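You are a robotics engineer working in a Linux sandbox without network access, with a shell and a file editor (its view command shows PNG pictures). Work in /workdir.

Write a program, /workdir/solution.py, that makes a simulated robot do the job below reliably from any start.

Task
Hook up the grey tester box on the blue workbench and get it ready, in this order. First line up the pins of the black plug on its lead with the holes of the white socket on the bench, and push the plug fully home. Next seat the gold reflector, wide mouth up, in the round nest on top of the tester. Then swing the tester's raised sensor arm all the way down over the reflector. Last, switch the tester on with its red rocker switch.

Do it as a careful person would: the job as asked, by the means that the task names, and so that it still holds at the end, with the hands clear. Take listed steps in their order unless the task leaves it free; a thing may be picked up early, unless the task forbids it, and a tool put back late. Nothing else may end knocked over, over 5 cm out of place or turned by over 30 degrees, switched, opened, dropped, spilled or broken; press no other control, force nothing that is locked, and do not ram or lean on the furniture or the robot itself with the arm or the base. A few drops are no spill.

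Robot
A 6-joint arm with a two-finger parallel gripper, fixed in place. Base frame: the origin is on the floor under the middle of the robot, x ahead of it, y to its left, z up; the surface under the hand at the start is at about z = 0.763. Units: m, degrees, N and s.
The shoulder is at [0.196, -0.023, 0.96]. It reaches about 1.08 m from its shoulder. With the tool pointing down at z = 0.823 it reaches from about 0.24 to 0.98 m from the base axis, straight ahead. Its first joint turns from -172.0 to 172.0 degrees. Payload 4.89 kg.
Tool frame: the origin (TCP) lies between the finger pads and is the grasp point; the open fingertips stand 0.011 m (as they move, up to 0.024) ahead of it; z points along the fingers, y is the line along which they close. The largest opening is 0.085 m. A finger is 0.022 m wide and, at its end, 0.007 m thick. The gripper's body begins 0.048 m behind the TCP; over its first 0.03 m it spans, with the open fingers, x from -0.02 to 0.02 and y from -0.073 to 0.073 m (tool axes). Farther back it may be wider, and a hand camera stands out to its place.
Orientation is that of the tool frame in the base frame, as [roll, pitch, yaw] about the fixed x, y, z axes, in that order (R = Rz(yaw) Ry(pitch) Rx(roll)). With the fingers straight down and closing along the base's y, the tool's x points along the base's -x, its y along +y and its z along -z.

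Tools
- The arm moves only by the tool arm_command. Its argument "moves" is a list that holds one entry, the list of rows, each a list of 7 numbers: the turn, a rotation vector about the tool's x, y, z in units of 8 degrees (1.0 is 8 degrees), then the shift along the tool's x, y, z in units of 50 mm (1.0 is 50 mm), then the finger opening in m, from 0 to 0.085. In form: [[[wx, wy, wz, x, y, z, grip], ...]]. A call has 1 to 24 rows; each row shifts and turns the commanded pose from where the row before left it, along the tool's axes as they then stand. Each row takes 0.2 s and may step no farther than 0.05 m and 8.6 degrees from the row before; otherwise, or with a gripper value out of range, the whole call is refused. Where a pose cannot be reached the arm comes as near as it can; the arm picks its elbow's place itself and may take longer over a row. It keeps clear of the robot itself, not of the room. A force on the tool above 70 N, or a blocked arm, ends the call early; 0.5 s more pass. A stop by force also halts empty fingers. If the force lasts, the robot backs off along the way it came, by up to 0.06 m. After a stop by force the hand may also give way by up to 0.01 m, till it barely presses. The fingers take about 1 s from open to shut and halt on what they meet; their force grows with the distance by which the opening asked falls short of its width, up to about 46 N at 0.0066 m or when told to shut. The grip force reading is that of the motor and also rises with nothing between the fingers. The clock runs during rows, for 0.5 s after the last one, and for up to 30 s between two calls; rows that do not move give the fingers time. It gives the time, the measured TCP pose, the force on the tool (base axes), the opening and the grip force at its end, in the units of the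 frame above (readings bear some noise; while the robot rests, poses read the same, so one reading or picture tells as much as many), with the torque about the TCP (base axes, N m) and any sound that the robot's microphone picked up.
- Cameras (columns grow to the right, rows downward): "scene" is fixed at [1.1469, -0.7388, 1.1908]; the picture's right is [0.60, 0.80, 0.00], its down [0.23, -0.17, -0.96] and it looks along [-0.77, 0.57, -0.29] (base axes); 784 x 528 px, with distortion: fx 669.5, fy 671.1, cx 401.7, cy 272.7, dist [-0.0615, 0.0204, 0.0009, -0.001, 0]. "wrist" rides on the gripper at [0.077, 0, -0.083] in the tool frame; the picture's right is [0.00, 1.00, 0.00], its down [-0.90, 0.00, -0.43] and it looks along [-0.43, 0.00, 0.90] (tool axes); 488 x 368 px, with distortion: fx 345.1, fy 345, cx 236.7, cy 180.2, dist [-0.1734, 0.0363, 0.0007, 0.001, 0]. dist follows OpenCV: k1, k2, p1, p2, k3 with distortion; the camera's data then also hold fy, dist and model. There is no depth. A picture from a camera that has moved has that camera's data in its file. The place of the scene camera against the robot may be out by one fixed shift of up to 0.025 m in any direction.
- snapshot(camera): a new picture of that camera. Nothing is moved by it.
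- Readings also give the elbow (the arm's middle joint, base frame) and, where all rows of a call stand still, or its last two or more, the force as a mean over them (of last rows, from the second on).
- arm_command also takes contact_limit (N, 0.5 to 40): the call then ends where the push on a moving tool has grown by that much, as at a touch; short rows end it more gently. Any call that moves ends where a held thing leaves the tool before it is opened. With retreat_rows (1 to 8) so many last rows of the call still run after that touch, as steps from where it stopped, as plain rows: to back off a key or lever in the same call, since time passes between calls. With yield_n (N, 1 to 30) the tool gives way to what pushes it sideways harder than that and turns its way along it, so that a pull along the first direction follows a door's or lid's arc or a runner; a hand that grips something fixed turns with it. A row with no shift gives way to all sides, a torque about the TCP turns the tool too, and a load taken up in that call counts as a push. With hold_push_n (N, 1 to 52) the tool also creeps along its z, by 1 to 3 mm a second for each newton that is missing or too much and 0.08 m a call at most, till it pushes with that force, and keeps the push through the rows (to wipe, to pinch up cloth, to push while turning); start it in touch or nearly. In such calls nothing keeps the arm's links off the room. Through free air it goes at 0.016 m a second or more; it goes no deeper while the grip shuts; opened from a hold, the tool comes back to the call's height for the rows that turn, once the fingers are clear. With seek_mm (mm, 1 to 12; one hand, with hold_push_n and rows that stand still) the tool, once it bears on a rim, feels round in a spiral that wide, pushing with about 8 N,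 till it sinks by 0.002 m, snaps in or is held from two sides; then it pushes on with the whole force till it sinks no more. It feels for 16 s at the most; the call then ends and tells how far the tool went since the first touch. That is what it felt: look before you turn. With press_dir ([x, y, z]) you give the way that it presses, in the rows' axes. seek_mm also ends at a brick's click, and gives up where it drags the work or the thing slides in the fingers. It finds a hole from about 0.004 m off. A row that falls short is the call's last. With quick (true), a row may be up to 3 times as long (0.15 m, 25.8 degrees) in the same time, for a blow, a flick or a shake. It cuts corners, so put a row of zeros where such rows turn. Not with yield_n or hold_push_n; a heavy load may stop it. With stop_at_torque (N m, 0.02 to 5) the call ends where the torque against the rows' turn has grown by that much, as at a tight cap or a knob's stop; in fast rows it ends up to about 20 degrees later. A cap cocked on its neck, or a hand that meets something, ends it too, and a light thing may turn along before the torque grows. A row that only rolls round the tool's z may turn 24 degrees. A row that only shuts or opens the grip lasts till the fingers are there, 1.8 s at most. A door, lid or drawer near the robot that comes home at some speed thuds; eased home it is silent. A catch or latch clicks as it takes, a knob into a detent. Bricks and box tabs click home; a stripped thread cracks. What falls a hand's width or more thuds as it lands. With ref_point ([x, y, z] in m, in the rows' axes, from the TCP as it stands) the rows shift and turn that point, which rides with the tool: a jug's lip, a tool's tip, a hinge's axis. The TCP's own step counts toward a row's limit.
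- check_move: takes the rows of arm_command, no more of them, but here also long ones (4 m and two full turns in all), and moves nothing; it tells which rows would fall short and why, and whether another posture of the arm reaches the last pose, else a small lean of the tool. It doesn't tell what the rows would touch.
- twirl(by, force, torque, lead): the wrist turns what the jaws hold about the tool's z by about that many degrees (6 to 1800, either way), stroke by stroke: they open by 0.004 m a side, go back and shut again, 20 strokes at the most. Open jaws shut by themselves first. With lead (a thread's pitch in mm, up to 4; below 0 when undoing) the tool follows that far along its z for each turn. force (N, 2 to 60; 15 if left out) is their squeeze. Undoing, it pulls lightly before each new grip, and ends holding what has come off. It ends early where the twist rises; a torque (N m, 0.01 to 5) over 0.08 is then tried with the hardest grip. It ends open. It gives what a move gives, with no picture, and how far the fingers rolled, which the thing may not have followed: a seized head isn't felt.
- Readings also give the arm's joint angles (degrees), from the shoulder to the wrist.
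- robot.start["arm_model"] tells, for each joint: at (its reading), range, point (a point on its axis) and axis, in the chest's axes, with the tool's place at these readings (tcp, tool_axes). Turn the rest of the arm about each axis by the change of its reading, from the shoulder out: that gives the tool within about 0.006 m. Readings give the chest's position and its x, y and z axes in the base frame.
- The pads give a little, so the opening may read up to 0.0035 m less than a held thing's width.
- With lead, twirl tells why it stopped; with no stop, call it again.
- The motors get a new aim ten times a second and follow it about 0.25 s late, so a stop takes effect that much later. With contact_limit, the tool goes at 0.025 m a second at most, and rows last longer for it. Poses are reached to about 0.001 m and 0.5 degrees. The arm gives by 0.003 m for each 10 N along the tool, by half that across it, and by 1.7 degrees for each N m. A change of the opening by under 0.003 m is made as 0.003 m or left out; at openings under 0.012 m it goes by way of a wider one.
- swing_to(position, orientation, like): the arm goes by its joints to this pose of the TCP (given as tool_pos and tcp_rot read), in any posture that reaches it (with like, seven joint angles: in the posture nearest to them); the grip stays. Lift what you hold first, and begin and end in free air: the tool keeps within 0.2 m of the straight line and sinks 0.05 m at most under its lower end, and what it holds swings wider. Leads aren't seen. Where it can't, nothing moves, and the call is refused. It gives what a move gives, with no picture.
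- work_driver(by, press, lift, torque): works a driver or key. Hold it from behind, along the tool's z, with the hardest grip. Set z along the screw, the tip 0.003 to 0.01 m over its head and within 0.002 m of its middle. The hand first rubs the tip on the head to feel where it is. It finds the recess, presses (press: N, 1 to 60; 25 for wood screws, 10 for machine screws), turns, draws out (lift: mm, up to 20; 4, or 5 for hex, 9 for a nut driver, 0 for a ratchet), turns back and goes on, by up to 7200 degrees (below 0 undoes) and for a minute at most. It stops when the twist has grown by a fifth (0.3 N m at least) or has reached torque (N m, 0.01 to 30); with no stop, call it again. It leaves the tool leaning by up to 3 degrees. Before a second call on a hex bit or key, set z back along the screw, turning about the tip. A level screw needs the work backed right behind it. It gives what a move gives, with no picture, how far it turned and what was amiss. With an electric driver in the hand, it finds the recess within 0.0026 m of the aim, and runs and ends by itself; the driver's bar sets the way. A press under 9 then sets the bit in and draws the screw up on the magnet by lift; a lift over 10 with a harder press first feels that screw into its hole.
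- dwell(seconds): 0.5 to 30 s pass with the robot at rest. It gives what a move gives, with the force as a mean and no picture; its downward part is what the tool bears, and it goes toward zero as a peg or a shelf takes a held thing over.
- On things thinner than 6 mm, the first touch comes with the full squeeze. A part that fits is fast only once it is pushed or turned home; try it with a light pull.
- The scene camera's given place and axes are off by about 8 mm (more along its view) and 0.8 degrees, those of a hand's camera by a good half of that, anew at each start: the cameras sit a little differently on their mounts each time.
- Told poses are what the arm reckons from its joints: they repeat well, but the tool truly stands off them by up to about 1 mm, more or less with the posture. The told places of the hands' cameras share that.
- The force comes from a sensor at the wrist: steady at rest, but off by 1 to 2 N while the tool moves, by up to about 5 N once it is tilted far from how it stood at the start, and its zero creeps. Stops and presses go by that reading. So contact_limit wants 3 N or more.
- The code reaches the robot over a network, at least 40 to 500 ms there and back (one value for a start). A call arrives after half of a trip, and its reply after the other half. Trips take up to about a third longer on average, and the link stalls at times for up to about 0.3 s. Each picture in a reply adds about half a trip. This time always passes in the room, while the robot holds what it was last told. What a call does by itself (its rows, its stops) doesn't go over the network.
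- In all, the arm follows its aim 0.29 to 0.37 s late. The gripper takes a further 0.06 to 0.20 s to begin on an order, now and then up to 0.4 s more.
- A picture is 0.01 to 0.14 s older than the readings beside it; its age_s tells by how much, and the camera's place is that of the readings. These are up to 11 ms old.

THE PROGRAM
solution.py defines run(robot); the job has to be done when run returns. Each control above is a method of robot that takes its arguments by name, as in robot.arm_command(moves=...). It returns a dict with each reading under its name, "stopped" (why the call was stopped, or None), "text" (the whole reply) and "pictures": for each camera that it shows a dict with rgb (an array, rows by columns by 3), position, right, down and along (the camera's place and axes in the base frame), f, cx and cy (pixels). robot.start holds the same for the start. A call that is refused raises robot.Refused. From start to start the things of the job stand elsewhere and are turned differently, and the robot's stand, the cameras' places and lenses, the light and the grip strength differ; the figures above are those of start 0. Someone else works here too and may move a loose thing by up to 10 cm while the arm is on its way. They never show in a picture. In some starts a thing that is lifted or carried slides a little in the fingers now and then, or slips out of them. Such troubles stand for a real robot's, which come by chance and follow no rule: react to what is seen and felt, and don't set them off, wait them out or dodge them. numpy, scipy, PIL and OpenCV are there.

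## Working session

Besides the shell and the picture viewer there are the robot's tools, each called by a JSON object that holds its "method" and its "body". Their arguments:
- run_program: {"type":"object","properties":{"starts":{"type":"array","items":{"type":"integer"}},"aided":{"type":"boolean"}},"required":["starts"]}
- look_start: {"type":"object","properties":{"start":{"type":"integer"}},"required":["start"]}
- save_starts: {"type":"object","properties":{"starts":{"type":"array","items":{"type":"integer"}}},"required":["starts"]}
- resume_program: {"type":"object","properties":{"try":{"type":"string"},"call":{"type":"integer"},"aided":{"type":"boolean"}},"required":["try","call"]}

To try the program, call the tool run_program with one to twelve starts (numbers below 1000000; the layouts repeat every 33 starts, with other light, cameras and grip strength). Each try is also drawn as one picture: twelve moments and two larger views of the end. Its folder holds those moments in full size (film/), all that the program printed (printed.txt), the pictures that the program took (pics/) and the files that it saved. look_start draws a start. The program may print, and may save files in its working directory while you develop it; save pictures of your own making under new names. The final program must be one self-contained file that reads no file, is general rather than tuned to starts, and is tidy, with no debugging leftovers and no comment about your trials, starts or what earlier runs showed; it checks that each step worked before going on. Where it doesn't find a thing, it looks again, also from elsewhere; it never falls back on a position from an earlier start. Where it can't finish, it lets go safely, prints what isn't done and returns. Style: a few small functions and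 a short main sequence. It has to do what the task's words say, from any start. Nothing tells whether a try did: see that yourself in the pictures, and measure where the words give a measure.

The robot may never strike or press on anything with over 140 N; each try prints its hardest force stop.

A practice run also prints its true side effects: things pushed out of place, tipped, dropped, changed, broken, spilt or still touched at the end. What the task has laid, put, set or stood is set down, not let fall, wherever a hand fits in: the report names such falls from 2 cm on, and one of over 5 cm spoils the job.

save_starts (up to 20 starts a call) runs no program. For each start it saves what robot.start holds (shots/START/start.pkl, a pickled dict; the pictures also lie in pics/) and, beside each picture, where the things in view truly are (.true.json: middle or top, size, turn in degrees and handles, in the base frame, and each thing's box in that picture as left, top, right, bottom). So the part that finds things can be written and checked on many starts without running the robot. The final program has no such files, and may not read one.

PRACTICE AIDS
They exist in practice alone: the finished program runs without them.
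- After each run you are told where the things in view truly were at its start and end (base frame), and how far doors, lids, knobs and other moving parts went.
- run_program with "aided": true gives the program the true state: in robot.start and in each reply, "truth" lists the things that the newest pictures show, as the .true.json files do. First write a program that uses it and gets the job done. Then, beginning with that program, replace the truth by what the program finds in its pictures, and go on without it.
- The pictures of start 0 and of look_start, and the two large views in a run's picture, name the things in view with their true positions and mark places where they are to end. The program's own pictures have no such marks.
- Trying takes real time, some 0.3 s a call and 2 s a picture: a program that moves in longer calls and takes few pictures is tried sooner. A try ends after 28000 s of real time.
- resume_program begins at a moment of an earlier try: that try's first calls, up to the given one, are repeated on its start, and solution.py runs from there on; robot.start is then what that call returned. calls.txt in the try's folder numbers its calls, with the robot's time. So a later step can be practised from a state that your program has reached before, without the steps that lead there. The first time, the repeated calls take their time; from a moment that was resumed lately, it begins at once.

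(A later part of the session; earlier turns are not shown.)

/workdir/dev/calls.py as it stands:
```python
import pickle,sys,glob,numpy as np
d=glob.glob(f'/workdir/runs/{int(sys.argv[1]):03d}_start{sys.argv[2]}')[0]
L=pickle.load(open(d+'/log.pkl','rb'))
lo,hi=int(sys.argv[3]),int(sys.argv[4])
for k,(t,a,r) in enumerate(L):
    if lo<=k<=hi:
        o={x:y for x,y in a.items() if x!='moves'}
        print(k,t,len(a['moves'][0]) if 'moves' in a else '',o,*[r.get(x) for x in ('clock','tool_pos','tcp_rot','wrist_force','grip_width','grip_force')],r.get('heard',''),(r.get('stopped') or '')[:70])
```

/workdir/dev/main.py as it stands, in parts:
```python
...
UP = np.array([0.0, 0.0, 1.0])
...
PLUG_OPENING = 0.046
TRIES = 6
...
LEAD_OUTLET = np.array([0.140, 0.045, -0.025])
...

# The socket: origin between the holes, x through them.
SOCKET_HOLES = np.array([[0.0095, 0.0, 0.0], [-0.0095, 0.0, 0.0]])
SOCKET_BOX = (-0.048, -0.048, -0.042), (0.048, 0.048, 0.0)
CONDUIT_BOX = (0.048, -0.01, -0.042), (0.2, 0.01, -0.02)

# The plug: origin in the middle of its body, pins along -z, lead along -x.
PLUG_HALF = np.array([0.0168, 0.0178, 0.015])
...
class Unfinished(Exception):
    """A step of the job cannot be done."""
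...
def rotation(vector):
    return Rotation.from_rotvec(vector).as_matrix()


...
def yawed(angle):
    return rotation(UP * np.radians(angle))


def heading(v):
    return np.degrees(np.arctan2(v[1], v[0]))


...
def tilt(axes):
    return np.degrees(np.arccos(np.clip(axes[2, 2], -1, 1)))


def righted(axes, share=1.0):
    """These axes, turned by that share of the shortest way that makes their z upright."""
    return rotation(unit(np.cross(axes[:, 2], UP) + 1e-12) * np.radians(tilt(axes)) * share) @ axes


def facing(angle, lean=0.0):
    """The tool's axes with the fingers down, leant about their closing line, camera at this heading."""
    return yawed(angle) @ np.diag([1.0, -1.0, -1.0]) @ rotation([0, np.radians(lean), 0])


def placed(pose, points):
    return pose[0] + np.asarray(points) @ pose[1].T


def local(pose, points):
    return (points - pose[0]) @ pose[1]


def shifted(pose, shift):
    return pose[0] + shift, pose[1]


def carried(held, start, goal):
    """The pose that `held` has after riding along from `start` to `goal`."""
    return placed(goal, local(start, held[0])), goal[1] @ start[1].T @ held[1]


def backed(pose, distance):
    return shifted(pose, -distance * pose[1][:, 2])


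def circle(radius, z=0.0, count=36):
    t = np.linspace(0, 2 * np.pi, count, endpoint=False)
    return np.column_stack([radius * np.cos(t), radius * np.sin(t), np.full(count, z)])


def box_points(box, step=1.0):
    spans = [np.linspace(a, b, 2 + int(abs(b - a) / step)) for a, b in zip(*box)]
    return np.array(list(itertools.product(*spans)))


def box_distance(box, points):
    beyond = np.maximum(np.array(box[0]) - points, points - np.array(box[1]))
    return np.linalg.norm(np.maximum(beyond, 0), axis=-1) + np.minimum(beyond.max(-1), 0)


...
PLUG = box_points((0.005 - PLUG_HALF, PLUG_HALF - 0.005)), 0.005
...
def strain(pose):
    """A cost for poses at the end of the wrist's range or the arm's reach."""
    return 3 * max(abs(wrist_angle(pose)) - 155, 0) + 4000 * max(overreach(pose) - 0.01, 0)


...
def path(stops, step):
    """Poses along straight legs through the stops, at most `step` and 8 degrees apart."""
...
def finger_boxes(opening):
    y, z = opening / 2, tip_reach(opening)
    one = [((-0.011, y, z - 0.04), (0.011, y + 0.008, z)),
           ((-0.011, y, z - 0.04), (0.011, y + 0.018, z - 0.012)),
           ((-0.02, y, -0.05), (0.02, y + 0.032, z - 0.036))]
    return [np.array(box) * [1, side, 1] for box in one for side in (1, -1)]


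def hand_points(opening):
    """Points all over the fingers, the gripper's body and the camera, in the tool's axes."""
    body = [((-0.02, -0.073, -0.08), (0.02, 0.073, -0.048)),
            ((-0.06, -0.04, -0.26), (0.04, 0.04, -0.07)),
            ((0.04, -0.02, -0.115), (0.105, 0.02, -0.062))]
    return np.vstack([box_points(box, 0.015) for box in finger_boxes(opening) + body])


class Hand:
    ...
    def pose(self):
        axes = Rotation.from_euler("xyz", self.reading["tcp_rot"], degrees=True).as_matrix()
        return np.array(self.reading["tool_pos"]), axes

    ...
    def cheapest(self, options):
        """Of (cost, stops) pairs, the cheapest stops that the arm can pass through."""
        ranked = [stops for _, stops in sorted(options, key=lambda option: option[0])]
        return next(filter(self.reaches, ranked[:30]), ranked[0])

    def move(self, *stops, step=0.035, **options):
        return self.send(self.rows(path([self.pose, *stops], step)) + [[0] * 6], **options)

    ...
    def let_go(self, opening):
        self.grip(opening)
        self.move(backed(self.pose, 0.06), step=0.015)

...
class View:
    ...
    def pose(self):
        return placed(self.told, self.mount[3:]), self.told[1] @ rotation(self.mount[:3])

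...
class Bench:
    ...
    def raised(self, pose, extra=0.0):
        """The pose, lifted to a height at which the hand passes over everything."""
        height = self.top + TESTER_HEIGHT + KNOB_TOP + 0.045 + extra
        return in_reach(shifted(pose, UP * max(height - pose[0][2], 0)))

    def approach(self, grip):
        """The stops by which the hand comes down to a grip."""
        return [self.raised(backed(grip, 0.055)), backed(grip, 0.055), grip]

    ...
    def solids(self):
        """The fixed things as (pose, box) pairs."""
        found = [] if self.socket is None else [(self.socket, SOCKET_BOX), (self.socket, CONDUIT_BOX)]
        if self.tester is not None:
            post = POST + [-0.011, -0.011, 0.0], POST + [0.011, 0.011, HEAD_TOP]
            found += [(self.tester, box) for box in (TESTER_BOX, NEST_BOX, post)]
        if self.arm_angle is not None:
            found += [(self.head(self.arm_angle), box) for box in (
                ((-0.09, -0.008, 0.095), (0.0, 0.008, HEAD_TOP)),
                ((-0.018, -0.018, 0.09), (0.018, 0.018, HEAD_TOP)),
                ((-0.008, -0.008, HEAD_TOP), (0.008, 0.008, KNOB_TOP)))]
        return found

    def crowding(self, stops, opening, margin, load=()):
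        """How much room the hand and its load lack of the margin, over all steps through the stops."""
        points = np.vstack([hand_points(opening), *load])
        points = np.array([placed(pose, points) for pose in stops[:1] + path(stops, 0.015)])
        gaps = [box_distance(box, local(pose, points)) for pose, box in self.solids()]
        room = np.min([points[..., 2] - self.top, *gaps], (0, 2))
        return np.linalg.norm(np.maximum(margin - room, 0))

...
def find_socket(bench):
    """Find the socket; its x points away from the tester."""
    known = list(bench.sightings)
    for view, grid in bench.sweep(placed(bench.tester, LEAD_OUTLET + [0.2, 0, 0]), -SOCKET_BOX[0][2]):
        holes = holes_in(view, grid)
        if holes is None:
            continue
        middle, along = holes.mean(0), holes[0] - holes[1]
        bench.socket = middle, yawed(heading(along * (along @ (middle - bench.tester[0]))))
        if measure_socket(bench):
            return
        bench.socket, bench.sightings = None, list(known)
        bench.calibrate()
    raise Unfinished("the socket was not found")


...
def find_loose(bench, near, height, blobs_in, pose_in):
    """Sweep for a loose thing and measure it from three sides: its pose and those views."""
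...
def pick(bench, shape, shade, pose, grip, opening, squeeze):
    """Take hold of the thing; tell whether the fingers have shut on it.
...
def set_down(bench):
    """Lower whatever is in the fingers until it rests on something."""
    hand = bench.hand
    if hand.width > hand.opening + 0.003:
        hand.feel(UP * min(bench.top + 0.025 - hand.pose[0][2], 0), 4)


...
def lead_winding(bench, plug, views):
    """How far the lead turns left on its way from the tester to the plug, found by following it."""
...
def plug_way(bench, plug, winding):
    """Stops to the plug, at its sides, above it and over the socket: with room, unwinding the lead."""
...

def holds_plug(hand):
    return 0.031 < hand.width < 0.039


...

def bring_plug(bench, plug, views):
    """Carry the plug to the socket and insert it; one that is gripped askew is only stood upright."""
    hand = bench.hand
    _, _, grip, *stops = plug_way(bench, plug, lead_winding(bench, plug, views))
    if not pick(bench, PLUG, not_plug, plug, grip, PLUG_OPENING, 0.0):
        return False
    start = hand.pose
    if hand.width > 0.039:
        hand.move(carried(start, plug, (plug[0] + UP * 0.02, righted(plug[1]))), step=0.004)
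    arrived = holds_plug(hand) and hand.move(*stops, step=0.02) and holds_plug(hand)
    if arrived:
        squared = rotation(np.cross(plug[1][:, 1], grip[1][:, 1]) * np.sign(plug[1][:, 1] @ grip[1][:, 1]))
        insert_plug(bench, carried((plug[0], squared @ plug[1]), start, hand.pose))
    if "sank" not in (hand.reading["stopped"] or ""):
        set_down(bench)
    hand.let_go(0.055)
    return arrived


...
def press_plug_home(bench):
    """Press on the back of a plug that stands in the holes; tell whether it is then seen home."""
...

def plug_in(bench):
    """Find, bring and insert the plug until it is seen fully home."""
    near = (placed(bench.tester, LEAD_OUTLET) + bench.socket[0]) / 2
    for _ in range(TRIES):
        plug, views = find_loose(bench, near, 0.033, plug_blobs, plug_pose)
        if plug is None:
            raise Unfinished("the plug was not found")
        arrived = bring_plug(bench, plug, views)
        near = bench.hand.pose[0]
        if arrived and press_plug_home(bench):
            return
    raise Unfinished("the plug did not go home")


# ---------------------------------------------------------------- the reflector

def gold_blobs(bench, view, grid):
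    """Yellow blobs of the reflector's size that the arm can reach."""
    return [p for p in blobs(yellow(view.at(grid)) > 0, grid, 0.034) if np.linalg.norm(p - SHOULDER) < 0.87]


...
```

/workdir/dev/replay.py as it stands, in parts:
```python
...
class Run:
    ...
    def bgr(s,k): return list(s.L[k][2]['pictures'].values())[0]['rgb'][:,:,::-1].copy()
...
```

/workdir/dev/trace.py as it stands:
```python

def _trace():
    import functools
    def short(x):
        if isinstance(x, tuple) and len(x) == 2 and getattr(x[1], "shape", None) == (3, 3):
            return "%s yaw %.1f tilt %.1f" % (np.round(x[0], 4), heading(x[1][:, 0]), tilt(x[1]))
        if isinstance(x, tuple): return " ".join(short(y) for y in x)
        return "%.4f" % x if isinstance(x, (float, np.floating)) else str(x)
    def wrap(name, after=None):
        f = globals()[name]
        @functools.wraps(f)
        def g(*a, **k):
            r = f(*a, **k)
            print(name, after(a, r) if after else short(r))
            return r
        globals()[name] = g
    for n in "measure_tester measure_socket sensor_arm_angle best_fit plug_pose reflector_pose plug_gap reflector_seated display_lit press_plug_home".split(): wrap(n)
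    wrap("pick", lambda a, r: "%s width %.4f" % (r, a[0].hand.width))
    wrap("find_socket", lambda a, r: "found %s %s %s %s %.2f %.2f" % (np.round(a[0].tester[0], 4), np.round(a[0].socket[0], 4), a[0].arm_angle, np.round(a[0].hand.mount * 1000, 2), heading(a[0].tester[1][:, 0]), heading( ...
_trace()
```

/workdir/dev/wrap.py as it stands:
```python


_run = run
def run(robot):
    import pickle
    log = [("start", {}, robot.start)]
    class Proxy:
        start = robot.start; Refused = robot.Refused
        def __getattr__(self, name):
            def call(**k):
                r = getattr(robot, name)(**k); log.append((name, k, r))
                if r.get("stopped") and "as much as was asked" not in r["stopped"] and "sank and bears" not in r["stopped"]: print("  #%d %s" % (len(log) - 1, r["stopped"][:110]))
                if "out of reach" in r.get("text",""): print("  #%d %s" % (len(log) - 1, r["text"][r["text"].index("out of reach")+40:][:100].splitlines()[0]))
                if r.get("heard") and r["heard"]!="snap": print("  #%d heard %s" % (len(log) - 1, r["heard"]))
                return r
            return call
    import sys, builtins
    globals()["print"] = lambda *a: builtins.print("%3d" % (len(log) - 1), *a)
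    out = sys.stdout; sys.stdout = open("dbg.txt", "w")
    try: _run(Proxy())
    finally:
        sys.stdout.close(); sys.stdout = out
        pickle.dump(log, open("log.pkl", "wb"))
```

View /workdir/runs/027_start27/film.png

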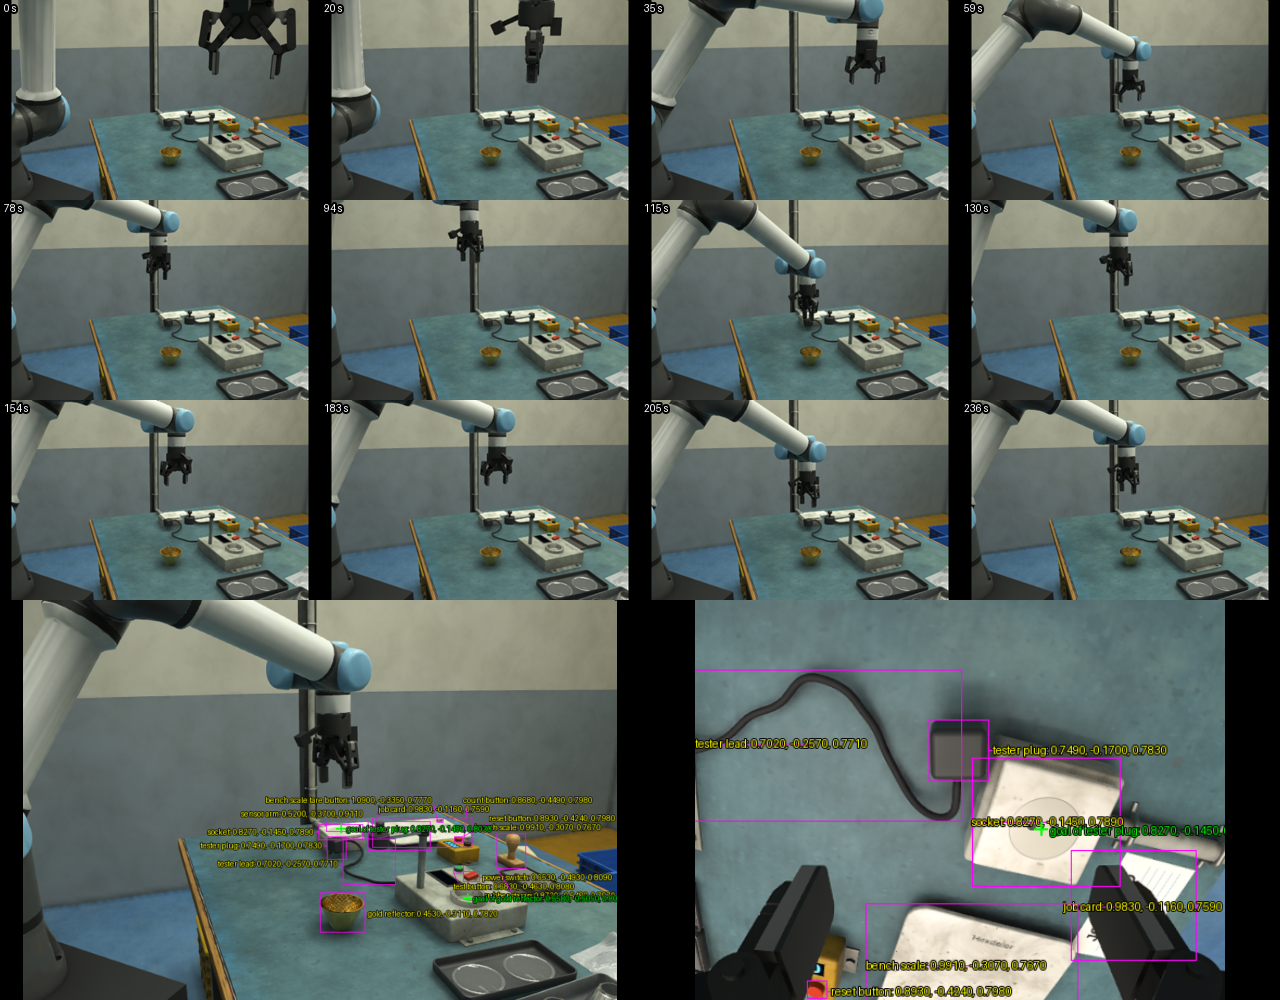

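```bash
cd /workdir/dev; cp main.py main_v6.py; sed -n 30,70p ../runs/027_start27/calls.txt | tr '\n' ';'; ls ../runs/027_start27/pics | grep png | tr '\n' ' '; cat main.py trace.py wrap.py > ../solution.py
```

```text
30 55.5 s snapshot;31 59.5 s arm_command;32 59.8 s snapshot;33 61.0 s arm_command;34 65.1 s arm_command;35 65.3 s snapshot;36 68.8 s arm_command;37 69.0 s snapshot;38 72.4 s arm_command;39 72.7 s snapshot;40 76.1 s arm_command;41 76.3 s snapshot;42 78.3 s check_move;43 80.0 s arm_command;44 83.1 s arm_command;45 83.3 s snapshot;46 86.5 s arm_command;47 87.6 s arm_command;48 89.7 s arm_command;49 91.3 s arm_command;50 93.8 s arm_command;51 94.0 s snapshot;52 97.5 s arm_command;53 97.8 s snapshot;54 101.2 s arm_command;55 101.4 s snapshot;56 104.8 s arm_command;57 105.1 s snapshot;58 107.1 s check_move;59 108.8 s arm_command;60 111.9 s arm_command;61 112.2 s snapshot;62 115.3 s arm_command;63 116.4 s arm_command;64 118.5 s arm_command;65 120.2 s arm_command;66 122.7 s arm_command;67 123.0 s snapshot;68 126.3 s arm_command;69 126.5 s snapshot;70 129.7 s arm_command;000_scene.png 000_wrist.png 002_wrist.png 005_wrist.png 007_wrist.png 010_wrist.png 012_wrist.png 015_wrist.png 017_wrist.png 020_wrist.png 022_wrist.png 025_wrist.png 027_wrist.png 030_wrist.png 032_wrist.png 035_wrist.png 037_wrist.png 040_wrist.png 044_wrist.png 046_wrist.png 049_wrist.png 051_wrist.png 056_wrist.png 064_wrist.png 066_wrist.png 069_wrist.png 071_wrist.png 076_wrist.png 084_wrist.png 086_wrist.png 089_wrist.png 091_wrist.png 096_wrist.png 103_wrist.png 106_wrist.png 108_wrist.png 110_wrist.png 115_wrist.png 122_wrist.png 125_wrist.png 127_wrist.png 129_wrist.png 134_wrist.png 141_wrist.png 143_wrist.png 145_wrist.png 148_wrist.png 152_wrist.png 
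```

{"method": "run_program", "body": {"starts": [27]}}

```text
start 27: the program ran to its end; ended at 236 s after 130 calls; force stops 0; side effects: none; picture: runs/028_start27/film.png
truly, at the start (base frame, m): tester plug middle [0.749, -0.17, 0.783], turned 149.0 degrees; socket middle [0.827, -0.145, 0.789], turned 45.0 degrees; gold reflector middle [0.453, -0.311, 0.782], turned -79.0 degrees; tester nest top [0.558, -0.505, 0.803], turned 45.0 degrees; sensor arm middle [0.52, -0.37, 0.911], turned to 120.0 degrees (shut 0.0, open 120.0); power switch middle [0.653, -0.493, 0.809], turned to -12.0 degrees (shut -12.0, open 12.0); reflector middle [0.301, -0.653, 0.786], turned -143.0 degrees; reflector middle [0.239, -0.721, 0.786], turned -119.0 degrees; reflector middle [0.18, -0.784, 0.786], turned 108.0 degrees; grey work tray middle [0.274, -0.751, 0.773], turned 47.0 degrees; reflector middle [0.361, -0.718, 0.786], turned -179.0 degrees; frosted lens middle [0.388, -0.552, 0.764], turned 45.0 degrees; reflector middle [0.306, -0.778, 0.786], turned 75.0 degrees
truly, at the end (base frame, m): tester plug middle [0.749, -0.17, 0.783], turned 149.0 degrees; socket middle [0.827, -0.145, 0.789], turned 45.0 degrees; gold reflector middle [0.453, -0.311, 0.782], turned -79.0 degrees; tester nest top [0.558, -0.505, 0.803], turned 45.0 degrees; sensor arm middle [0.52, -0.37, 0.911], turned to 120.0 degrees (shut 0.0, open 120.0); power switch middle [0.653, -0.493, 0.809], turned to -12.0 degrees (shut -12.0, open 12.0); tester lead middle [0.702, -0.257, 0.771]; job card middle [0.983, -0.116, 0.759], turned 133.0 degrees; bench scale middle [0.991, -0.307, 0.767], turned 41.0 degrees; reset button middle [0.893, -0.424, 0.798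], slid to -0.0 (shut 0.0, open 0.003); test button middle [0.683, -0.463, 0.808], slid to -0.0 (shut 0.0, open 0.003); count button middle [0.868, -0.449, 0.798], slid to -0.0 (shut 0.0, open 0.003); bench scale tare button middle [1.09, -0.335, 0.777], slid to -0.0 (shut 0.0, open 0.002); rubber stamp middle [0.873, -0.548, 0.797], turned 45.0 degrees
truly, parts that move: sensor arm turns from 0 (shut) to 120 (open) degrees: 120 at the start, 120 to 120 on the way, 120 at the end; power switch turns from -12 (shut) to 12 (open) degrees: -12 at the start, -12 to -12 on the way, -12 at the end; test button slides from 0 (shut) to 3 (open) mm: -0 at the start, -0 to -0 on the way, -0 at the end; count button slides from 0 (shut) to 3 (open) mm: -0 at the start, -0 to -0 on the way, -0 at the end; reset button slides from 0 (shut) to 3 (open) mm: -0 at the start, -0 to -0 on the way, -0 at the end; bench scale tare button slides from 0 (shut) to 2 (open) mm: -0 at the start, -0 to -0 on the way, -0 at the end
```

```bash
cd /workdir/dev; cut -c1-200 ../runs/028_start27/dbg.txt; python calls.py 28 27 42 49; cat > t34.py <<'EOF'
from t32 import *
R=Run(28,27); b,h=R.bench,R.hand
l=[l for l in open(R.d+'/dbg.txt') if 'plug_pose' in l][0]
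m=re.search(r'plug_pose \[(.*?)\] yaw (\S+) tilt (\S+)',l)
plug=np.array(m[1].split(),float),yawed(float(m[2]))
print('plug in socket frame',local(b.socket,plug[0]),heading(b.socket[1].T@plug[1][:,0]))
print(local(b.socket,placed(plug,box_points((-PLUG_HALF,PLUG_HALF)))))
h.reading=R.L[46][2]; p=h.pose; print(local(b.socket,p[0]),local(plug,p[0]))
for box in finger_boxes(h.width)[:4]: print(local(b.socket,placed(p,box_points(box))))
print(R.L[46][2]['text'])
im=np.hstack([cv2.resize(R.bgr(k),None,fx=1.6,fy=1.6) for k in (45,)]+[cv2.resize(list(R.L[46][2]['pictures'].values())[-1]['rgb'][:,:,::-1],None,fx=1.6,fy=1.6)] if R.L[46][2]['pictures'] else [cv2.resize(R.bgr(k),None,fx=1.6,fy=1.6) for k in (45,32)])
cv2.imwrite('m0.png',im)
EOF
python t34.py
```

```text
 20 measure_tester True
 24 sensor_arm_angle 120.0000
 32 measure_socket True
 32 find_socket found [ 0.5575 -0.5048  0.8042] [ 0.8273 -0.1455  0.801 ] 120.0 [-0.7  -0.07  1.15 -3.93 -0.14 -0.66] 45.35 45.37
 41 best_fit [ 0.7489 -0.1699  0.793 ] yaw -30.8 tilt 2.8 0.7452
 41 plug_pose [ 0.7489 -0.1699  0.793 ] yaw 149.2 tilt 2.8
 48 pick False width 0.0464
 57 best_fit [ 0.7489 -0.1699  0.793 ] yaw -30.9 tilt 2.7 0.7478
 57 plug_pose [ 0.7489 -0.1699  0.793 ] yaw 149.2 tilt 2.7
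 64 pick False width 0.0464
 73 best_fit [ 0.7488 -0.1699  0.7929] yaw -31.0 tilt 3.0 0.7497
 73 plug_pose [ 0.7488 -0.1699  0.7929] yaw 149.1 tilt 2.9
 80 pick False width 0.0464
 89 best_fit [ 0.749  -0.17    0.7926] yaw -30.8 tilt 2.9 0.7351
 89 plug_pose [ 0.749  -0.17    0.7926] yaw 149.2 tilt 2.9
 96 pick False width 0.0464
105 best_fit [ 0.7489 -0.1699  0.7926] yaw -30.9 tilt 2.5 0.7449
105 plug_pose [ 0.7489 -0.1699  0.7926] yaw 149.1 tilt 2.5
112 pick False width 0.0464
121 best_fit [ 0.7489 -0.1699  0.7933] yaw -31.0 tilt 3.0 0.7696
121 plug_pose [ 0.7489 -0.1699  0.7933] yaw 149.0 tilt 3.1
128 pick False width 0.0464
128 Stopped: the plug did not go home. Not done: plug in, seat reflector, swing sensor arm, switch on
42 check_move 16 {} None None None None None None  
43 arm_command 1 {} 80.2 [0.7683, -0.1152, 0.9902] [-180.0, -0.1, 75.8] [-0.4, -0.3, 0.0] 0.0464 0.1  
44 arm_command 11 {} 83.3 [0.7502, -0.1665, 0.8666] [-177.6, 0.4, 149.6] [-1.0, 0.4, 0.1] 0.0464 0.1  
45 snapshot  {'camera': 'wrist'} None None None None None None  
46 arm_command 12 {'contact_limit': 6} 86.6 [0.7495, -0.1692, 0.8232] [-176.9, 0.5, 149.0] [-1.4, -0.7, 0.2] 0.046 0.0  stopped in row 11: the force on the tool changed by as much as was ask
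47 arm_command 1 {} 87.6 [0.7496, -0.1691, 0.8233] [-176.8, 0.5, 149.0] [-1.1, -0.8, 0.1] 0.0464 0.0  
48 arm_command 5 {} 89.6 [0.7502, -0.1655, 0.8834] [-176.9, 0.7, 149.0] [-1.0, -0.2, -0.5] 0.0464 0.2  
49 arm_command 1 {} 91.2 [0.7502, -0.1655, 0.8833] [-176.9, 0.7, 149.0] [-0.7, -0.1, -0.5] 0.0852 0.1  
plug in socket frame [-0.072  0.039 -0.008] 103.83
[[-0.051  0.027 -0.023]
 [-0.051  0.027  0.007]
 [-0.086  0.018 -0.023]
 [-0.086  0.018  0.007]
 [-0.059  0.059 -0.023]
 [-0.059  0.059  0.007]
 [-0.094  0.051 -0.023]
 [-0.094  0.051  0.007]]
[-0.072  0.039  0.022] [-0.    -0.001  0.03 ]
[[-0.046  0.034  0.04 ]
 [-0.048  0.033 -0.   ]
 [-0.038  0.036  0.039]
 [-0.04   0.035 -0.001]
 [-0.051  0.055  0.04 ]
 [-0.053  0.054 -0.   ]
 [-0.043  0.057  0.039]
 [-0.045  0.056 -0.001]]
[[-0.09   0.023  0.042]
 [-0.092  0.022  0.002]
 [-0.098  0.021  0.043]
 [-0.1    0.02   0.003]
 [-0.095  0.044  0.042]
 [-0.098  0.044  0.002]
 [-0.103  0.043  0.043]
 [-0.105  0.042  0.003]]
[[-0.046  0.034  0.04 ]
 [-0.047  0.033  0.012]
 [-0.028  0.038  0.039]
 [-0.03   0.037  0.011]
 [-0.051  0.055  0.04 ]
 [-0.052  0.055  0.012]
 [-0.033  0.059  0.039]
 [-0.035  0.059  0.011]]
[[-0.09   0.023  0.042]
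 [-0.092  0.022  0.014]
 [-0.108  0.019  0.043]
 [-0.109  0.018  0.015]
 [-0.095  0.044  0.042]
 [-0.097  0.044  0.014]
 [-0.113  0.04   0.043]
 [-0.114  0.04   0.015]]
clock: 86.6
tool_pos: [0.7495, -0.1692, 0.8232]
tcp_rot: [-176.9, 0.5, 149.0]
wrist_force: [-1.4, -0.7, 0.2]
ft_torque: [0.05, -0.13, 0.0]
grip_width: 0.046
grip_force: 0.0
joint angles: [-23.6, 40.2, 0.0, 83.9, 124.2, 93.2, 7.4]
elbow: [0.3141, -0.103, 1.284]
joints allow a turn about the tool's z of: [160.0, -180.0]
chest position: [0.0, 0.0001, 0.96]
chest axes: [[1.0, 0.0, 0.0], [0.0, 1.0, 0.0], [0.0, 0.0, 1.0]]
stopped in row 11: the force on the tool changed by as much as was asked; the commanded pose now lies on the row's line, as far along as the tool got
```

View /workdir/dev/m0.png

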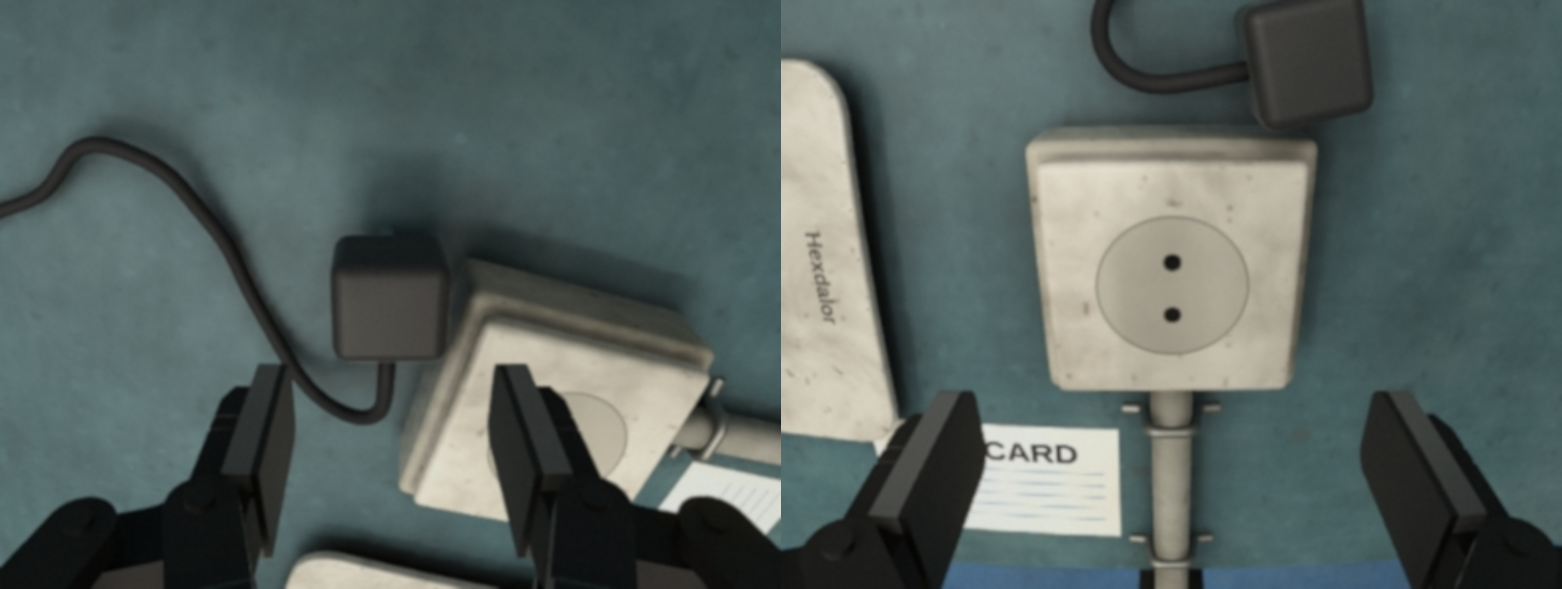

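```bash
cd /workdir/dev; python - <<'EOF'
s=open('main.py').read()
def rep(a,b,n=1):
    global s
    assert s.count(a)==n,(a,s.count(a))
    s=s.replace(a,b)
rep('''# The socket: origin between the holes, x through them.
''','''# The socket (its plate, base and conduit): origin between the holes, x through them.
''')
rep('''SOCKET_BOX = (-0.048, -0.048, -0.042), (0.048, 0.048, 0.0)
CONDUIT_BOX = (0.048, -0.01, -0.042), (0.2, 0.01, -0.02)
''','''SOCKET_HEIGHT = 0.042
SOCKET_BOXES = [((-0.043, -0.043, -0.022), (0.043, 0.043, 0.0)),
                ((-0.05, -0.05, -SOCKET_HEIGHT), (0.05, 0.05, -0.02)),
                ((0.05, -0.01, -SOCKET_HEIGHT), (0.2, 0.01, -0.02))]
''')
rep('''[(self.socket, SOCKET_BOX), (self.socket, CONDUIT_BOX)]''','''[(self.socket, box) for box in SOCKET_BOXES]''')
rep('-SOCKET_BOX[0][2]','SOCKET_HEIGHT')
rep('''    def crowding(self, stops''','''    def room(self, points):
        """The distance of each point from the fixed things."""
        return np.min([box_distance(box, local(pose, points)) for pose, box in self.solids()], 0, initial=1.0)

    def crowding(self, stops''')
rep('''        gaps = [box_distance(box, local(pose, points)) for pose, box in self.solids()]
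        room = np.min([points[..., 2] - self.top, *gaps], (0, 2))
''','''        room = np.minimum(self.room(points), points[..., 2] - self.top).min(1)
''')
rep('''def holds_plug(hand):
''','''def draw_plug_clear(bench, plug):
    """Pinch the top of a plug that has no room at its sides, and stand it in the open."""
    hand, options = bench.hand, []
    for side, slide, depth in itertools.product(range(0, 360, 90), (0, -0.009, 0.009), (0.027, 0.031)):
        tool = plug[1] @ facing(side)
        stops = bench.approach((plug[0] + tool @ [slide, 0.0, -depth], tool))
        options.append((4000 * bench.crowding(stops, PLUG_OPENING, 0.003) + strain(stops[-1])
                        + 200 * abs(slide) + 1000 * depth, stops))
    away = max(plug[0] + circle(0.035, 0.012), key=bench.room)
    if pick(bench, PLUG, not_plug, plug, hand.cheapest(options)[-1], PLUG_OPENING, 0.0):
        hand.move(carried(hand.pose, plug, (away, righted(plug[1]))), step=0.004, contact_limit=15)
        set_down(bench)
        hand.let_go(PLUG_OPENING)


def holds_plug(hand):
''')
rep('''def bring_plug(bench, plug, views):''','''def bring_plug(bench, plug, way):''')
rep('''    _, _, grip, *stops = plug_way(bench, plug, lead_winding(bench, plug, views))
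''','''    _, _, grip, *stops = way
''')
a=s.index('def plug_in('); b=s.index('# ---------------------------------------------------------------- the reflector')
s=s[:a]+'''def plug_in(bench):
    """Find, bring and insert the plug until it is seen fully home; each new try asks for more room."""
    near = (placed(bench.tester, LEAD_OUTLET) + bench.socket[0]) / 2
    for margin in np.linspace(0.001, 0.003, TRIES):
        plug, views = find_loose(bench, near, 0.033, plug_blobs, plug_pose)
        if plug is None:
            raise Unfinished("the plug was not found")
        way = plug_way(bench, plug, lead_winding(bench, plug, views))
        if bench.crowding(way, PLUG_OPENING, margin) > 0:
            draw_plug_clear(bench, plug)
            near = plug[0]
            continue
        arrived = bring_plug(bench, plug, way)
        near = bench.hand.pose[0]
        if arrived and press_plug_home(bench):
            return
    raise Unfinished("the plug did not go home")


'''+s[b:]
open('main.py','w').write(s)
EOF
cat > t35.py <<'EOF'
from t32 import *
import main
from multiprocessing import Pool
R=Run(28,27); b,h=R.bench,R.hand
def rm(stops,opening=PLUG_OPENING):
    pts=np.array([placed(p,hand_points(opening)) for p in stops[:1]+path(stops,0.005)])
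    return np.minimum(b.room(pts),pts[...,2]-b.top).min()
got=[]
main.pick=lambda bench,shape,shade,pose,grip,o,s: got.append(grip) and False
body=box_points((-PLUG_HALF+0.001,PLUG_HALF-0.001),0.008); pins=np.array([[0.0095,0,-0.034],[-0.0095,0,-0.034]])
def job(seed):
    rng=np.random.default_rng(seed)
    while True:
        ax=yawed(rng.uniform(0,360))@rotation(np.array([1.,0,0])*np.radians(rng.choice([0,0,17,-17,30,-30])))
        p=placed(b.tester,[rng.uniform(0.1,0.53),rng.uniform(-0.12,0.2),0]); 
        p[2]=b.top-(np.vstack([body,pins])@ax.T)[:,2].min()
        d=b.room(placed((p,ax),np.vstack([body,pins]))).min()
        if 0.001<d<0.015: break
    plug=p,ax
    way=plug_way(b,plug,0); r=rm(way)
    out=f'{seed} {local(b.tester,p)} yaw {heading(b.tester[1].T@ax[:,0]):.0f} tilt {tilt(ax):.0f} gap {d*1000:.0f} std {r*1000:.1f}'
    if b.crowding(way,PLUG_OPENING,0.001)>0:
        draw_plug_clear(b,plug); g=got[-1]; r2=rm(b.approach(g))
        out+=f' clear {r2*1000:.1f} {local(plug,g[0])} side {heading(plug[1].T@g[1][:,0]):.0f}'+(' BAD' if r2<0.0005 else '')
    return out
if __name__=='__main__':
    with Pool(2) as P: o=P.map(job,range(120))
    print('\n'.join(x for x in o if 'clear' in x)); print(len(o),sum('clear' in x for x in o),sum('BAD' in x for x in o))
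EOF
OMP_NUM_THREADS=1 python t35.py
```

```text
0 [ 0.118 -0.115 -0.012] yaw -176 tilt 17 gap 4 std -5.5 clear 5.7 [-0.    -0.009  0.027] side -90
1 [ 0.111  0.096 -0.012] yaw 167 tilt 17 gap 2 std -7.9 clear -11.9 [ 0.    -0.     0.031] side 180 BAD
2 [ 0.433 -0.018 -0.016] yaw 139 tilt 30 gap 7 std -7.9 clear 2.2 [0.    0.009 0.027] side 90
3 [ 0.438  0.133 -0.012] yaw 173 tilt 17 gap 6 std -10.2 clear 9.8 [-0.     0.     0.027] side 90
5 [ 0.128  0.097 -0.012] yaw 52 tilt 17 gap 3 std 0.9 clear 5.3 [0.009 0.    0.027] side 180
10 [ 0.166 -0.04  -0.016] yaw 75 tilt 30 gap 1 std -2.0 clear 5.0 [ 0.    -0.     0.027] side 0
12 [ 0.399  0.13  -0.016] yaw -16 tilt 30 gap 1 std -7.5 clear 5.6 [0.    0.009 0.027] side 90
20 [ 0.158  0.105 -0.016] yaw 177 tilt 30 gap 14 std -1.3 clear 3.0 [-0.009  0.     0.027] side 180
22 [ 0.138  0.089 -0.012] yaw 87 tilt 17 gap 3 std -8.0 clear -9.9 [-0.    -0.009  0.027] side -90 BAD
25 [ 0.18   0.056 -0.012] yaw 61 tilt 17 gap 14 std -1.7 clear -1.8 [ 0.    -0.009  0.027] side -90 BAD
26 [ 0.129  0.108 -0.012] yaw 132 tilt 17 gap 13 std -11.1 clear -10.5 [-0.    -0.     0.027] side -90 BAD
27 [ 0.105  0.103 -0.011] yaw -153 tilt 0 gap 11 std -11.5 clear -11.6 [-0.     0.009  0.031] side -90 BAD
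30 [ 0.473 -0.016 -0.012] yaw -124 tilt 17 gap 5 std -0.8 clear 6.1 [ 0.009 -0.     0.027] side -0
36 [ 0.161 -0.015 -0.011] yaw -90 tilt 0 gap 4 std -9.9 clear 10.0 [0.    0.    0.027] side 90
37 [ 0.13   0.105 -0.012] yaw -152 tilt 17 gap 10 std -2.1 clear 0.6 [-0.009  0.     0.027] side 180
39 [ 0.386  0.125 -0.012] yaw 37 tilt 17 gap 2 std 0.5 clear 5.3 [ 0.    -0.     0.027] side -0
40 [ 0.174 -0.075 -0.011] yaw -118 tilt 0 gap 12 std -1.2 clear 11.9 [0.    0.    0.027] side 90
44 [ 0.492 -0.014 -0.016] yaw -4 tilt 30 gap 7 std -6.6 clear 7.4 [-0.     0.     0.027] side 90
47 [ 0.167 -0.064 -0.011] yaw 61 tilt 0 gap 5 std -5.0 clear 2.8 [0.    0.    0.027] side 90
48 [ 0.506  0.14  -0.012] yaw -49 tilt 17 gap 13 std -1.9 clear 21.7 [-0.    -0.     0.027] side 90
57 [ 0.462 -0.011 -0.016] yaw -159 tilt 30 gap 2 std -10.7 clear 7.6 [0.    0.009 0.027] side -90
58 [ 0.166  0.028 -0.016] yaw -102 tilt 30 gap 2 std -19.4 clear -7.3 [-0.    -0.     0.031] side 90 BAD
61 [ 0.52   0.109 -0.016] yaw -58 tilt 30 gap 5 std -9.5 clear 9.0 [-0.    -0.     0.027] side 90
65 [ 0.371  0.035 -0.012] yaw 90 tilt 17 gap 10 std -9.7 clear 16.2 [-0.    -0.     0.027] side 90
66 [ 0.491  0.133 -0.016] yaw 112 tilt 30 gap 3 std -0.2 clear 5.0 [-0.    -0.009  0.027] side 90
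67 [ 0.514  0.117 -0.011] yaw 116 tilt 0 gap 4 std 0.3 clear 22.9 [0.    0.    0.027] side 90
71 [ 0.169 -0.01  -0.011] yaw 55 tilt 0 gap 6 std -3.1 clear 7.7 [-0.    -0.009  0.027] side -90
74 [ 0.164  0.07  -0.011] yaw -28 tilt 0 gap 2 std -1.2 clear 7.5 [0.009 0.    0.027] side -0
79 [ 0.367  0.044 -0.016] yaw 90 tilt 30 gap 11 std -9.5 clear 13.0 [-0.    -0.     0.027] side 90
81 [ 0.172 -0.081 -0.016] yaw 73 tilt 30 gap 6 std -13.3 clear 7.3 [0.    0.    0.027] side 90
82 [ 0.371  0.11  -0.016] yaw 41 tilt 30 gap 3 std -8.3 clear 6.1 [-0.    -0.     0.027] side 90
95 [ 0.501  0.134 -0.016] yaw -34 tilt 30 gap 7 std -9.0 clear 17.1 [ 0.    -0.     0.027] side 90
99 [ 0.16  -0.107 -0.012] yaw -161 tilt 17 gap 3 std -4.5 clear 9.7 [ 0.    -0.     0.027] side -90
100 [ 0.371  0.066 -0.016] yaw 57 tilt 30 gap 4 std -9.5 clear 2.1 [0.    0.009 0.027] side 90
101 [ 0.368 -0.003 -0.016] yaw 122 tilt 30 gap 14 std -6.0 clear 20.1 [0.    0.    0.027] side 90
103 [ 0.17  -0.097 -0.016] yaw 101 tilt 30 gap 6 std -0.5 clear 1.7 [-0.    -0.     0.027] side 90
104 [ 0.425  0.144 -0.012] yaw 148 tilt 17 gap 13 std -3.1 clear 7.3 [ 0.    -0.     0.027] side 90
106 [ 0.5    0.133 -0.012] yaw 134 tilt 17 gap 6 std -7.5 clear 17.4 [-0.     0.     0.027] side 90
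107 [ 0.462  0.136 -0.011] yaw -173 tilt 0 gap 7 std 0.1 clear 17.6 [0.    0.    0.027] side -90
109 [ 0.423 -0.014 -0.011] yaw 150 tilt 0 gap 2 std -0.9 clear 6.7 [0.    0.    0.027] side 90
110 [ 0.457 -0.015 -0.016] yaw -27 tilt 30 gap 5 std -9.5 clear 4.8 [ 0.    -0.009  0.027] side 90
111 [ 0.127  0.09  -0.012] yaw 80 tilt 17 gap 1 std -9.3 clear -12.7 [-0.    -0.009  0.027] side 90 BAD
114 [ 0.163  0.035 -0.011] yaw -69 tilt 0 gap 1 std -10.2 clear 9.6 [0.    0.009 0.027] side 90
115 [ 0.399 -0.009 -0.016] yaw 12 tilt 30 gap 3 std -7.3 clear 8.5 [ 0.    -0.009  0.027] side 90
116 [ 0.529  0.102 -0.016] yaw 123 tilt 30 gap 10 std -5.7 clear 7.2 [-0.    -0.     0.027] side 90
120 45 7
```

```bash
cd /workdir/dev; python - <<'EOF'
s=open('main.py').read()
a=s.index('def draw_plug_clear'); b=s.index('def holds_plug')
s=s[:a]+'''def draw_plug_clear(bench, plug):
    """Pinch the top of a plug that has no room at its sides, and stand it farther in the open."""
    hand, options = bench.hand, []
    for side, lean, slide in itertools.product(range(0, 360, 90), (0, -20, 20, -40, 40), (0, -0.009, 0.009)):
        tool = plug[1] @ facing(side, lean)
        stops = bench.approach((plug[0] + tool @ [slide, 0.0, -0.027], tool))
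        options.append((4000 * bench.crowding(stops, PLUG_OPENING, 0.004) + strain(stops[-1])
                        + 200 * abs(slide) + abs(lean) / 20 + (180 - tilt(tool)) / 20, stops))
    clear = max(plug[0] + circle(0.04, 0.012), key=lambda p: min(bench.room(p), bench.room(p + UP * 0.1) - 0.02))
    if pick(bench, PLUG, not_plug, plug, hand.cheapest(options)[-1], PLUG_OPENING, 0.0):
        goal = carried(hand.pose, plug, (clear, righted(plug[1])))
        hand.move(shifted(hand.pose, clear - plug[0]), goal, contact_limit=10)
        set_down(bench)
        hand.let_go(PLUG_OPENING)


'''+s[b:]
open('main.py','w').write(s)
s=open('t35.py').read()
s=s.replace("if 0.001<d<0.015: break","if 0.001<d<0.015 or (d>0.001 and b.room(p+UP*0.1)<0.06): break").replace("side {heading(plug[1].T@g[1][:,0]):.0f}","side {heading(plug[1].T@g[1][:,0]):.0f} tilt {180-tilt(g[1]):.0f} then {r3*1000:.0f} {r4*1000:.0f}")
s=s.replace("r2=rm(b.approach(g))","""r2=rm(b.approach(g))
        clear = max(plug[0] + circle(0.04, 0.012), key=lambda p: min(b.room(p), b.room(p + UP * 0.1) - 0.02))
        goal=carried(g,plug,(clear,righted(plug[1]))); r3=rm([g,shifted(g,clear-plug[0]),goal,backed(goal,0.06),b.raised(backed(goal,0.06))]); g2=shifted(g,clear-plug[0]); r4=rm([g,g2,backed(g2,0.06),b.raised(backed(g2,0.06))])""")
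open('t35.py','w').write(s)
EOF
OMP_NUM_THREADS=1 python t35.py | cut -c1-160
```

```text
0 [ 0.118 -0.115 -0.012] yaw -176 tilt 17 gap 4 std -5.5 clear 11.5 [-0.    -0.009  0.025] side -90 tilt 3 then 12 12
1 [ 0.112  0.121 -0.012] yaw 102 tilt 17 gap 31 std -12.8 clear 10.3 [ 0.    -0.024  0.015] side -90 tilt 23 then 10 10
2 [ 0.433 -0.018 -0.016] yaw 139 tilt 30 gap 7 std -7.9 clear 7.6 [0.    0.017 0.021] side 90 tilt 10 then 8 8
3 [ 0.144  0.152 -0.016] yaw -89 tilt 30 gap 66 std -12.6 clear 15.2 [0.    0.017 0.021] side 90 tilt 10 then 15 15
5 [ 0.128  0.097 -0.012] yaw 52 tilt 17 gap 3 std 0.9 clear 6.0 [ 0.009 -0.     0.025] side 0 tilt 26 then 6 6
7 [ 0.102  0.146 -0.016] yaw 27 tilt 30 gap 49 std -5.5 clear 9.2 [0.009 0.    0.025] side -0 tilt 36 then 10 10
9 [ 0.102  0.146 -0.011] yaw -22 tilt 0 gap 54 std -11.2 clear 12.2 [0.017 0.    0.021] side 0 tilt 40 then 12 12
10 [ 0.166 -0.04  -0.016] yaw 75 tilt 30 gap 1 std -2.0 clear 5.0 [ 0.    -0.     0.027] side 0 tilt 30 then 5 5
12 [ 0.399  0.13  -0.016] yaw -16 tilt 30 gap 1 std -7.5 clear 3.9 [-0.     0.009  0.025] side 90 tilt 10 then 4 4
18 [ 0.103  0.175 -0.016] yaw -180 tilt 30 gap 83 std -12.4 clear 10.9 [-0.017 -0.     0.021] side 180 tilt 48 then 11 11
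20 [ 0.158  0.105 -0.016] yaw 177 tilt 30 gap 14 std -1.3 clear 8.6 [-0.009  0.     0.025] side 180 tilt 36 then 9 9
22 [ 0.138  0.089 -0.012] yaw 87 tilt 17 gap 3 std -8.0 clear -2.8 [ 0.    -0.017  0.021] side -90 tilt 23 then -3 -3 BAD
25 [ 0.18   0.056 -0.012] yaw 61 tilt 17 gap 14 std -1.7 clear 12.5 [-0.    -0.009  0.025] side -90 tilt 3 then 13 13
26 [ 0.129  0.108 -0.012] yaw 132 tilt 17 gap 13 std -11.1 clear 9.1 [-0.    -0.024  0.015] side -90 tilt 23 then 9 9
27 [ 0.118  0.154 -0.011] yaw -81 tilt 0 gap 65 std -12.6 clear 8.9 [-0.     0.009  0.025] side 90 tilt 20 then 9 9
30 [ 0.473 -0.016 -0.012] yaw -124 tilt 17 gap 5 std -0.8 clear 4.6 [0.009 0.    0.025] side 0 tilt 26 then 5 5
34 [ 0.103  0.154 -0.016] yaw -146 tilt 30 gap 57 std -6.1 clear 11.7 [-0.017 -0.     0.021] side 0 tilt 48 then 12 12
36 [ 0.161 -0.015 -0.011] yaw -90 tilt 0 gap 4 std -9.9 clear 10.0 [0.    0.    0.027] side 90 tilt 0 then 10 10
37 [ 0.13   0.105 -0.012] yaw -152 tilt 17 gap 10 std -2.1 clear 8.6 [-0.018 -0.     0.022] side 180 tilt 26 then 9 9
38 [ 0.117  0.147 -0.011] yaw -70 tilt 0 gap 57 std -12.5 clear 11.0 [0.    0.018 0.022] side 90 tilt 20 then 11 11
39 [ 0.386  0.125 -0.012] yaw 37 tilt 17 gap 2 std 0.5 clear 5.3 [ 0.    -0.     0.027] side -0 tilt 17 then 5 5
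40 [ 0.174 -0.075 -0.011] yaw -118 tilt 0 gap 12 std -1.2 clear 11.9 [0.    0.    0.027] side 90 tilt 0 then 12 12
43 [ 0.109  0.149 -0.012] yaw -171 tilt 17 gap 56 std -12.7 clear 7.4 [-0.018 -0.     0.022] side 180 tilt 26 then 7 7
44 [ 0.492 -0.014 -0.016] yaw -4 tilt 30 gap 7 std -6.6 clear 7.4 [-0.     0.     0.027] side 90 tilt 30 then 10 10
47 [ 0.167 -0.064 -0.011] yaw 61 tilt 0 gap 5 std -5.0 clear 10.7 [ 0.    -0.009  0.027] side 90 tilt 0 then 11 11
49 [ 0.106  0.128 -0.012] yaw -169 tilt 17 gap 36 std -7.5 clear 6.2 [-0.017 -0.     0.021] side -0 tilt 43 then 6 6
57 [ 0.462 -0.011 -0.016] yaw -159 tilt 30 gap 2 std -10.7 clear 5.1 [-0.     0.009  0.025] side -90 tilt 10 then 5 5
58 [ 0.166  0.028 -0.016] yaw -102 tilt 30 gap 2 std -19.4 clear 10.3 [0.    0.017 0.021] side 90 tilt 10 then 10 10
64 [ 0.113  0.165 -0.011] yaw -122 tilt 0 gap 73 std -11.1 clear 4.9 [-0.018  0.     0.022] side 180 tilt 20 then 5 5
65 [ 0.371  0.035 -0.012] yaw 90 tilt 17 gap 10 std -9.7 clear 16.2 [-0.    -0.     0.027] side 90 tilt 17 then 16 16
66 [ 0.491  0.133 -0.016] yaw 112 tilt 30 gap 3 std -0.2 clear 5.2 [-0.    -0.017  0.021] side 90 tilt 10 then 5 5
67 [ 0.514  0.117 -0.011] yaw 116 tilt 0 gap 4 std 0.3 clear 22.9 [0.    0.    0.027] side 90 tilt 0 then 23 23
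71 [ 0.117  0.139 -0.011] yaw 27 tilt 0 gap 46 std -12.0 clear 5.5 [0.018 0.    0.022] side -0 tilt 20 then 6 6
73 [ 0.114  0.154 -0.011] yaw 34 tilt 0 gap 61 std -11.4 clear 6.0 [ 0.018 -0.     0.022] side 0 tilt 20 then 6 6
74 [ 0.164  0.07  -0.011] yaw -28 tilt 0 gap 2 std -1.2 clear 7.5 [0.009 0.    0.027] side -0 tilt 0 then 8 8
79 [ 0.367  0.044 -0.016] yaw 90 tilt 30 gap 11 std -9.5 clear 13.0 [-0.    -0.     0.027] side 90 tilt 30 then 13 13
82 [ 0.371  0.11  -0.016] yaw 41 tilt 30 gap 3 std -8.3 clear 6.1 [-0.    -0.     0.027] side 90 tilt 30 then 7 7
85 [ 0.134  0.193 -0.011] yaw 140 tilt 0 gap 95 std -4.3 clear 6.6 [-0.    -0.009  0.027] side -90 tilt 0 then 7 7
95 [ 0.501  0.134 -0.016] yaw -34 tilt 30 gap 7 std -9.0 clear 17.1 [ 0.    -0.     0.027] side 90 tilt 30 then 17 17
99 [ 0.16  -0.107 -0.012] yaw -161 tilt 17 gap 3 std -4.5 clear 9.7 [ 0.    -0.     0.027] side -90 tilt 17 then 10 10
100 [ 0.371  0.066 -0.016] yaw 57 tilt 30 gap 4 std -9.5 clear 6.6 [0.    0.017 0.021] side 90 tilt 10 then 7 7
101 [ 0.145  0.116 -0.012] yaw -88 tilt 17 gap 30 std -7.5 clear 3.4 [-0.     0.009  0.025] side 90 tilt 3 then 4 4
102 [ 0.123  0.118 -0.011] yaw 7 tilt 0 gap 29 std -6.3 clear 9.8 [ 0.009 -0.     0.025] side 0 tilt 20 then 10 10
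103 [ 0.17  -0.097 -0.016] yaw 101 tilt 30 gap 6 std -0.5 clear 1.7 [-0.    -0.     0.027] side 90 tilt 30 then 4 4
104 [ 0.425  0.144 -0.012] yaw 148 tilt 17 gap 13 std -3.1 clear 7.3 [ 0.    -0.     0.027] side 90 tilt 17 then 7 7
106 [ 0.5    0.133 -0.012] yaw 134 tilt 17 gap 6 std -7.5 clear 17.4 [-0.     0.     0.027] side 90 tilt 17 then 17 17
107 [ 0.462  0.136 -0.011] yaw -173 tilt 0 gap 7 std 0.1 clear 17.6 [0.    0.    0.027] side -90 tilt 0 then 18 18
109 [ 0.423 -0.014 -0.011] yaw 150 tilt 0 gap 2 std -0.9 clear 6.7 [0.    0.    0.027] side 90 tilt 0 then 7 7
110 [ 0.457 -0.015 -0.016] yaw -27 tilt 30 gap 5 std -9.5 clear 9.6 [ 0.    -0.017  0.021] side 90 tilt 10 then 10 10
114 [ 0.102  0.141 -0.011] yaw -37 tilt 0 gap 49 std -11.2 clear 10.6 [0.    0.017 0.021] side 90 tilt 40 then 11 11
115 [ 0.399 -0.009 -0.016] yaw 12 tilt 30 gap 3 std -7.3 clear 6.0 [-0.    -0.009  0.025] side 90 tilt 10 then 6 6
116 [ 0.529  0.102 -0.016] yaw 123 tilt 30 gap 10 std -5.7 clear 7.2 [-0.    -0.     0.027] side 90 tilt 30 then 7 7
117 [ 0.101  0.162 -0.011] yaw 68 tilt 0 gap 71 std -11.2 clear 22.5 [ 0.017 -0.     0.021] side 0 tilt 40 then 23 23
119 [ 0.111  0.199 -0.011] yaw -14 tilt 0 gap 91 std 0.0 clear 20.2 [-0.     0.009  0.025] side 90 tilt 20 then 20 20
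120 54 1
```

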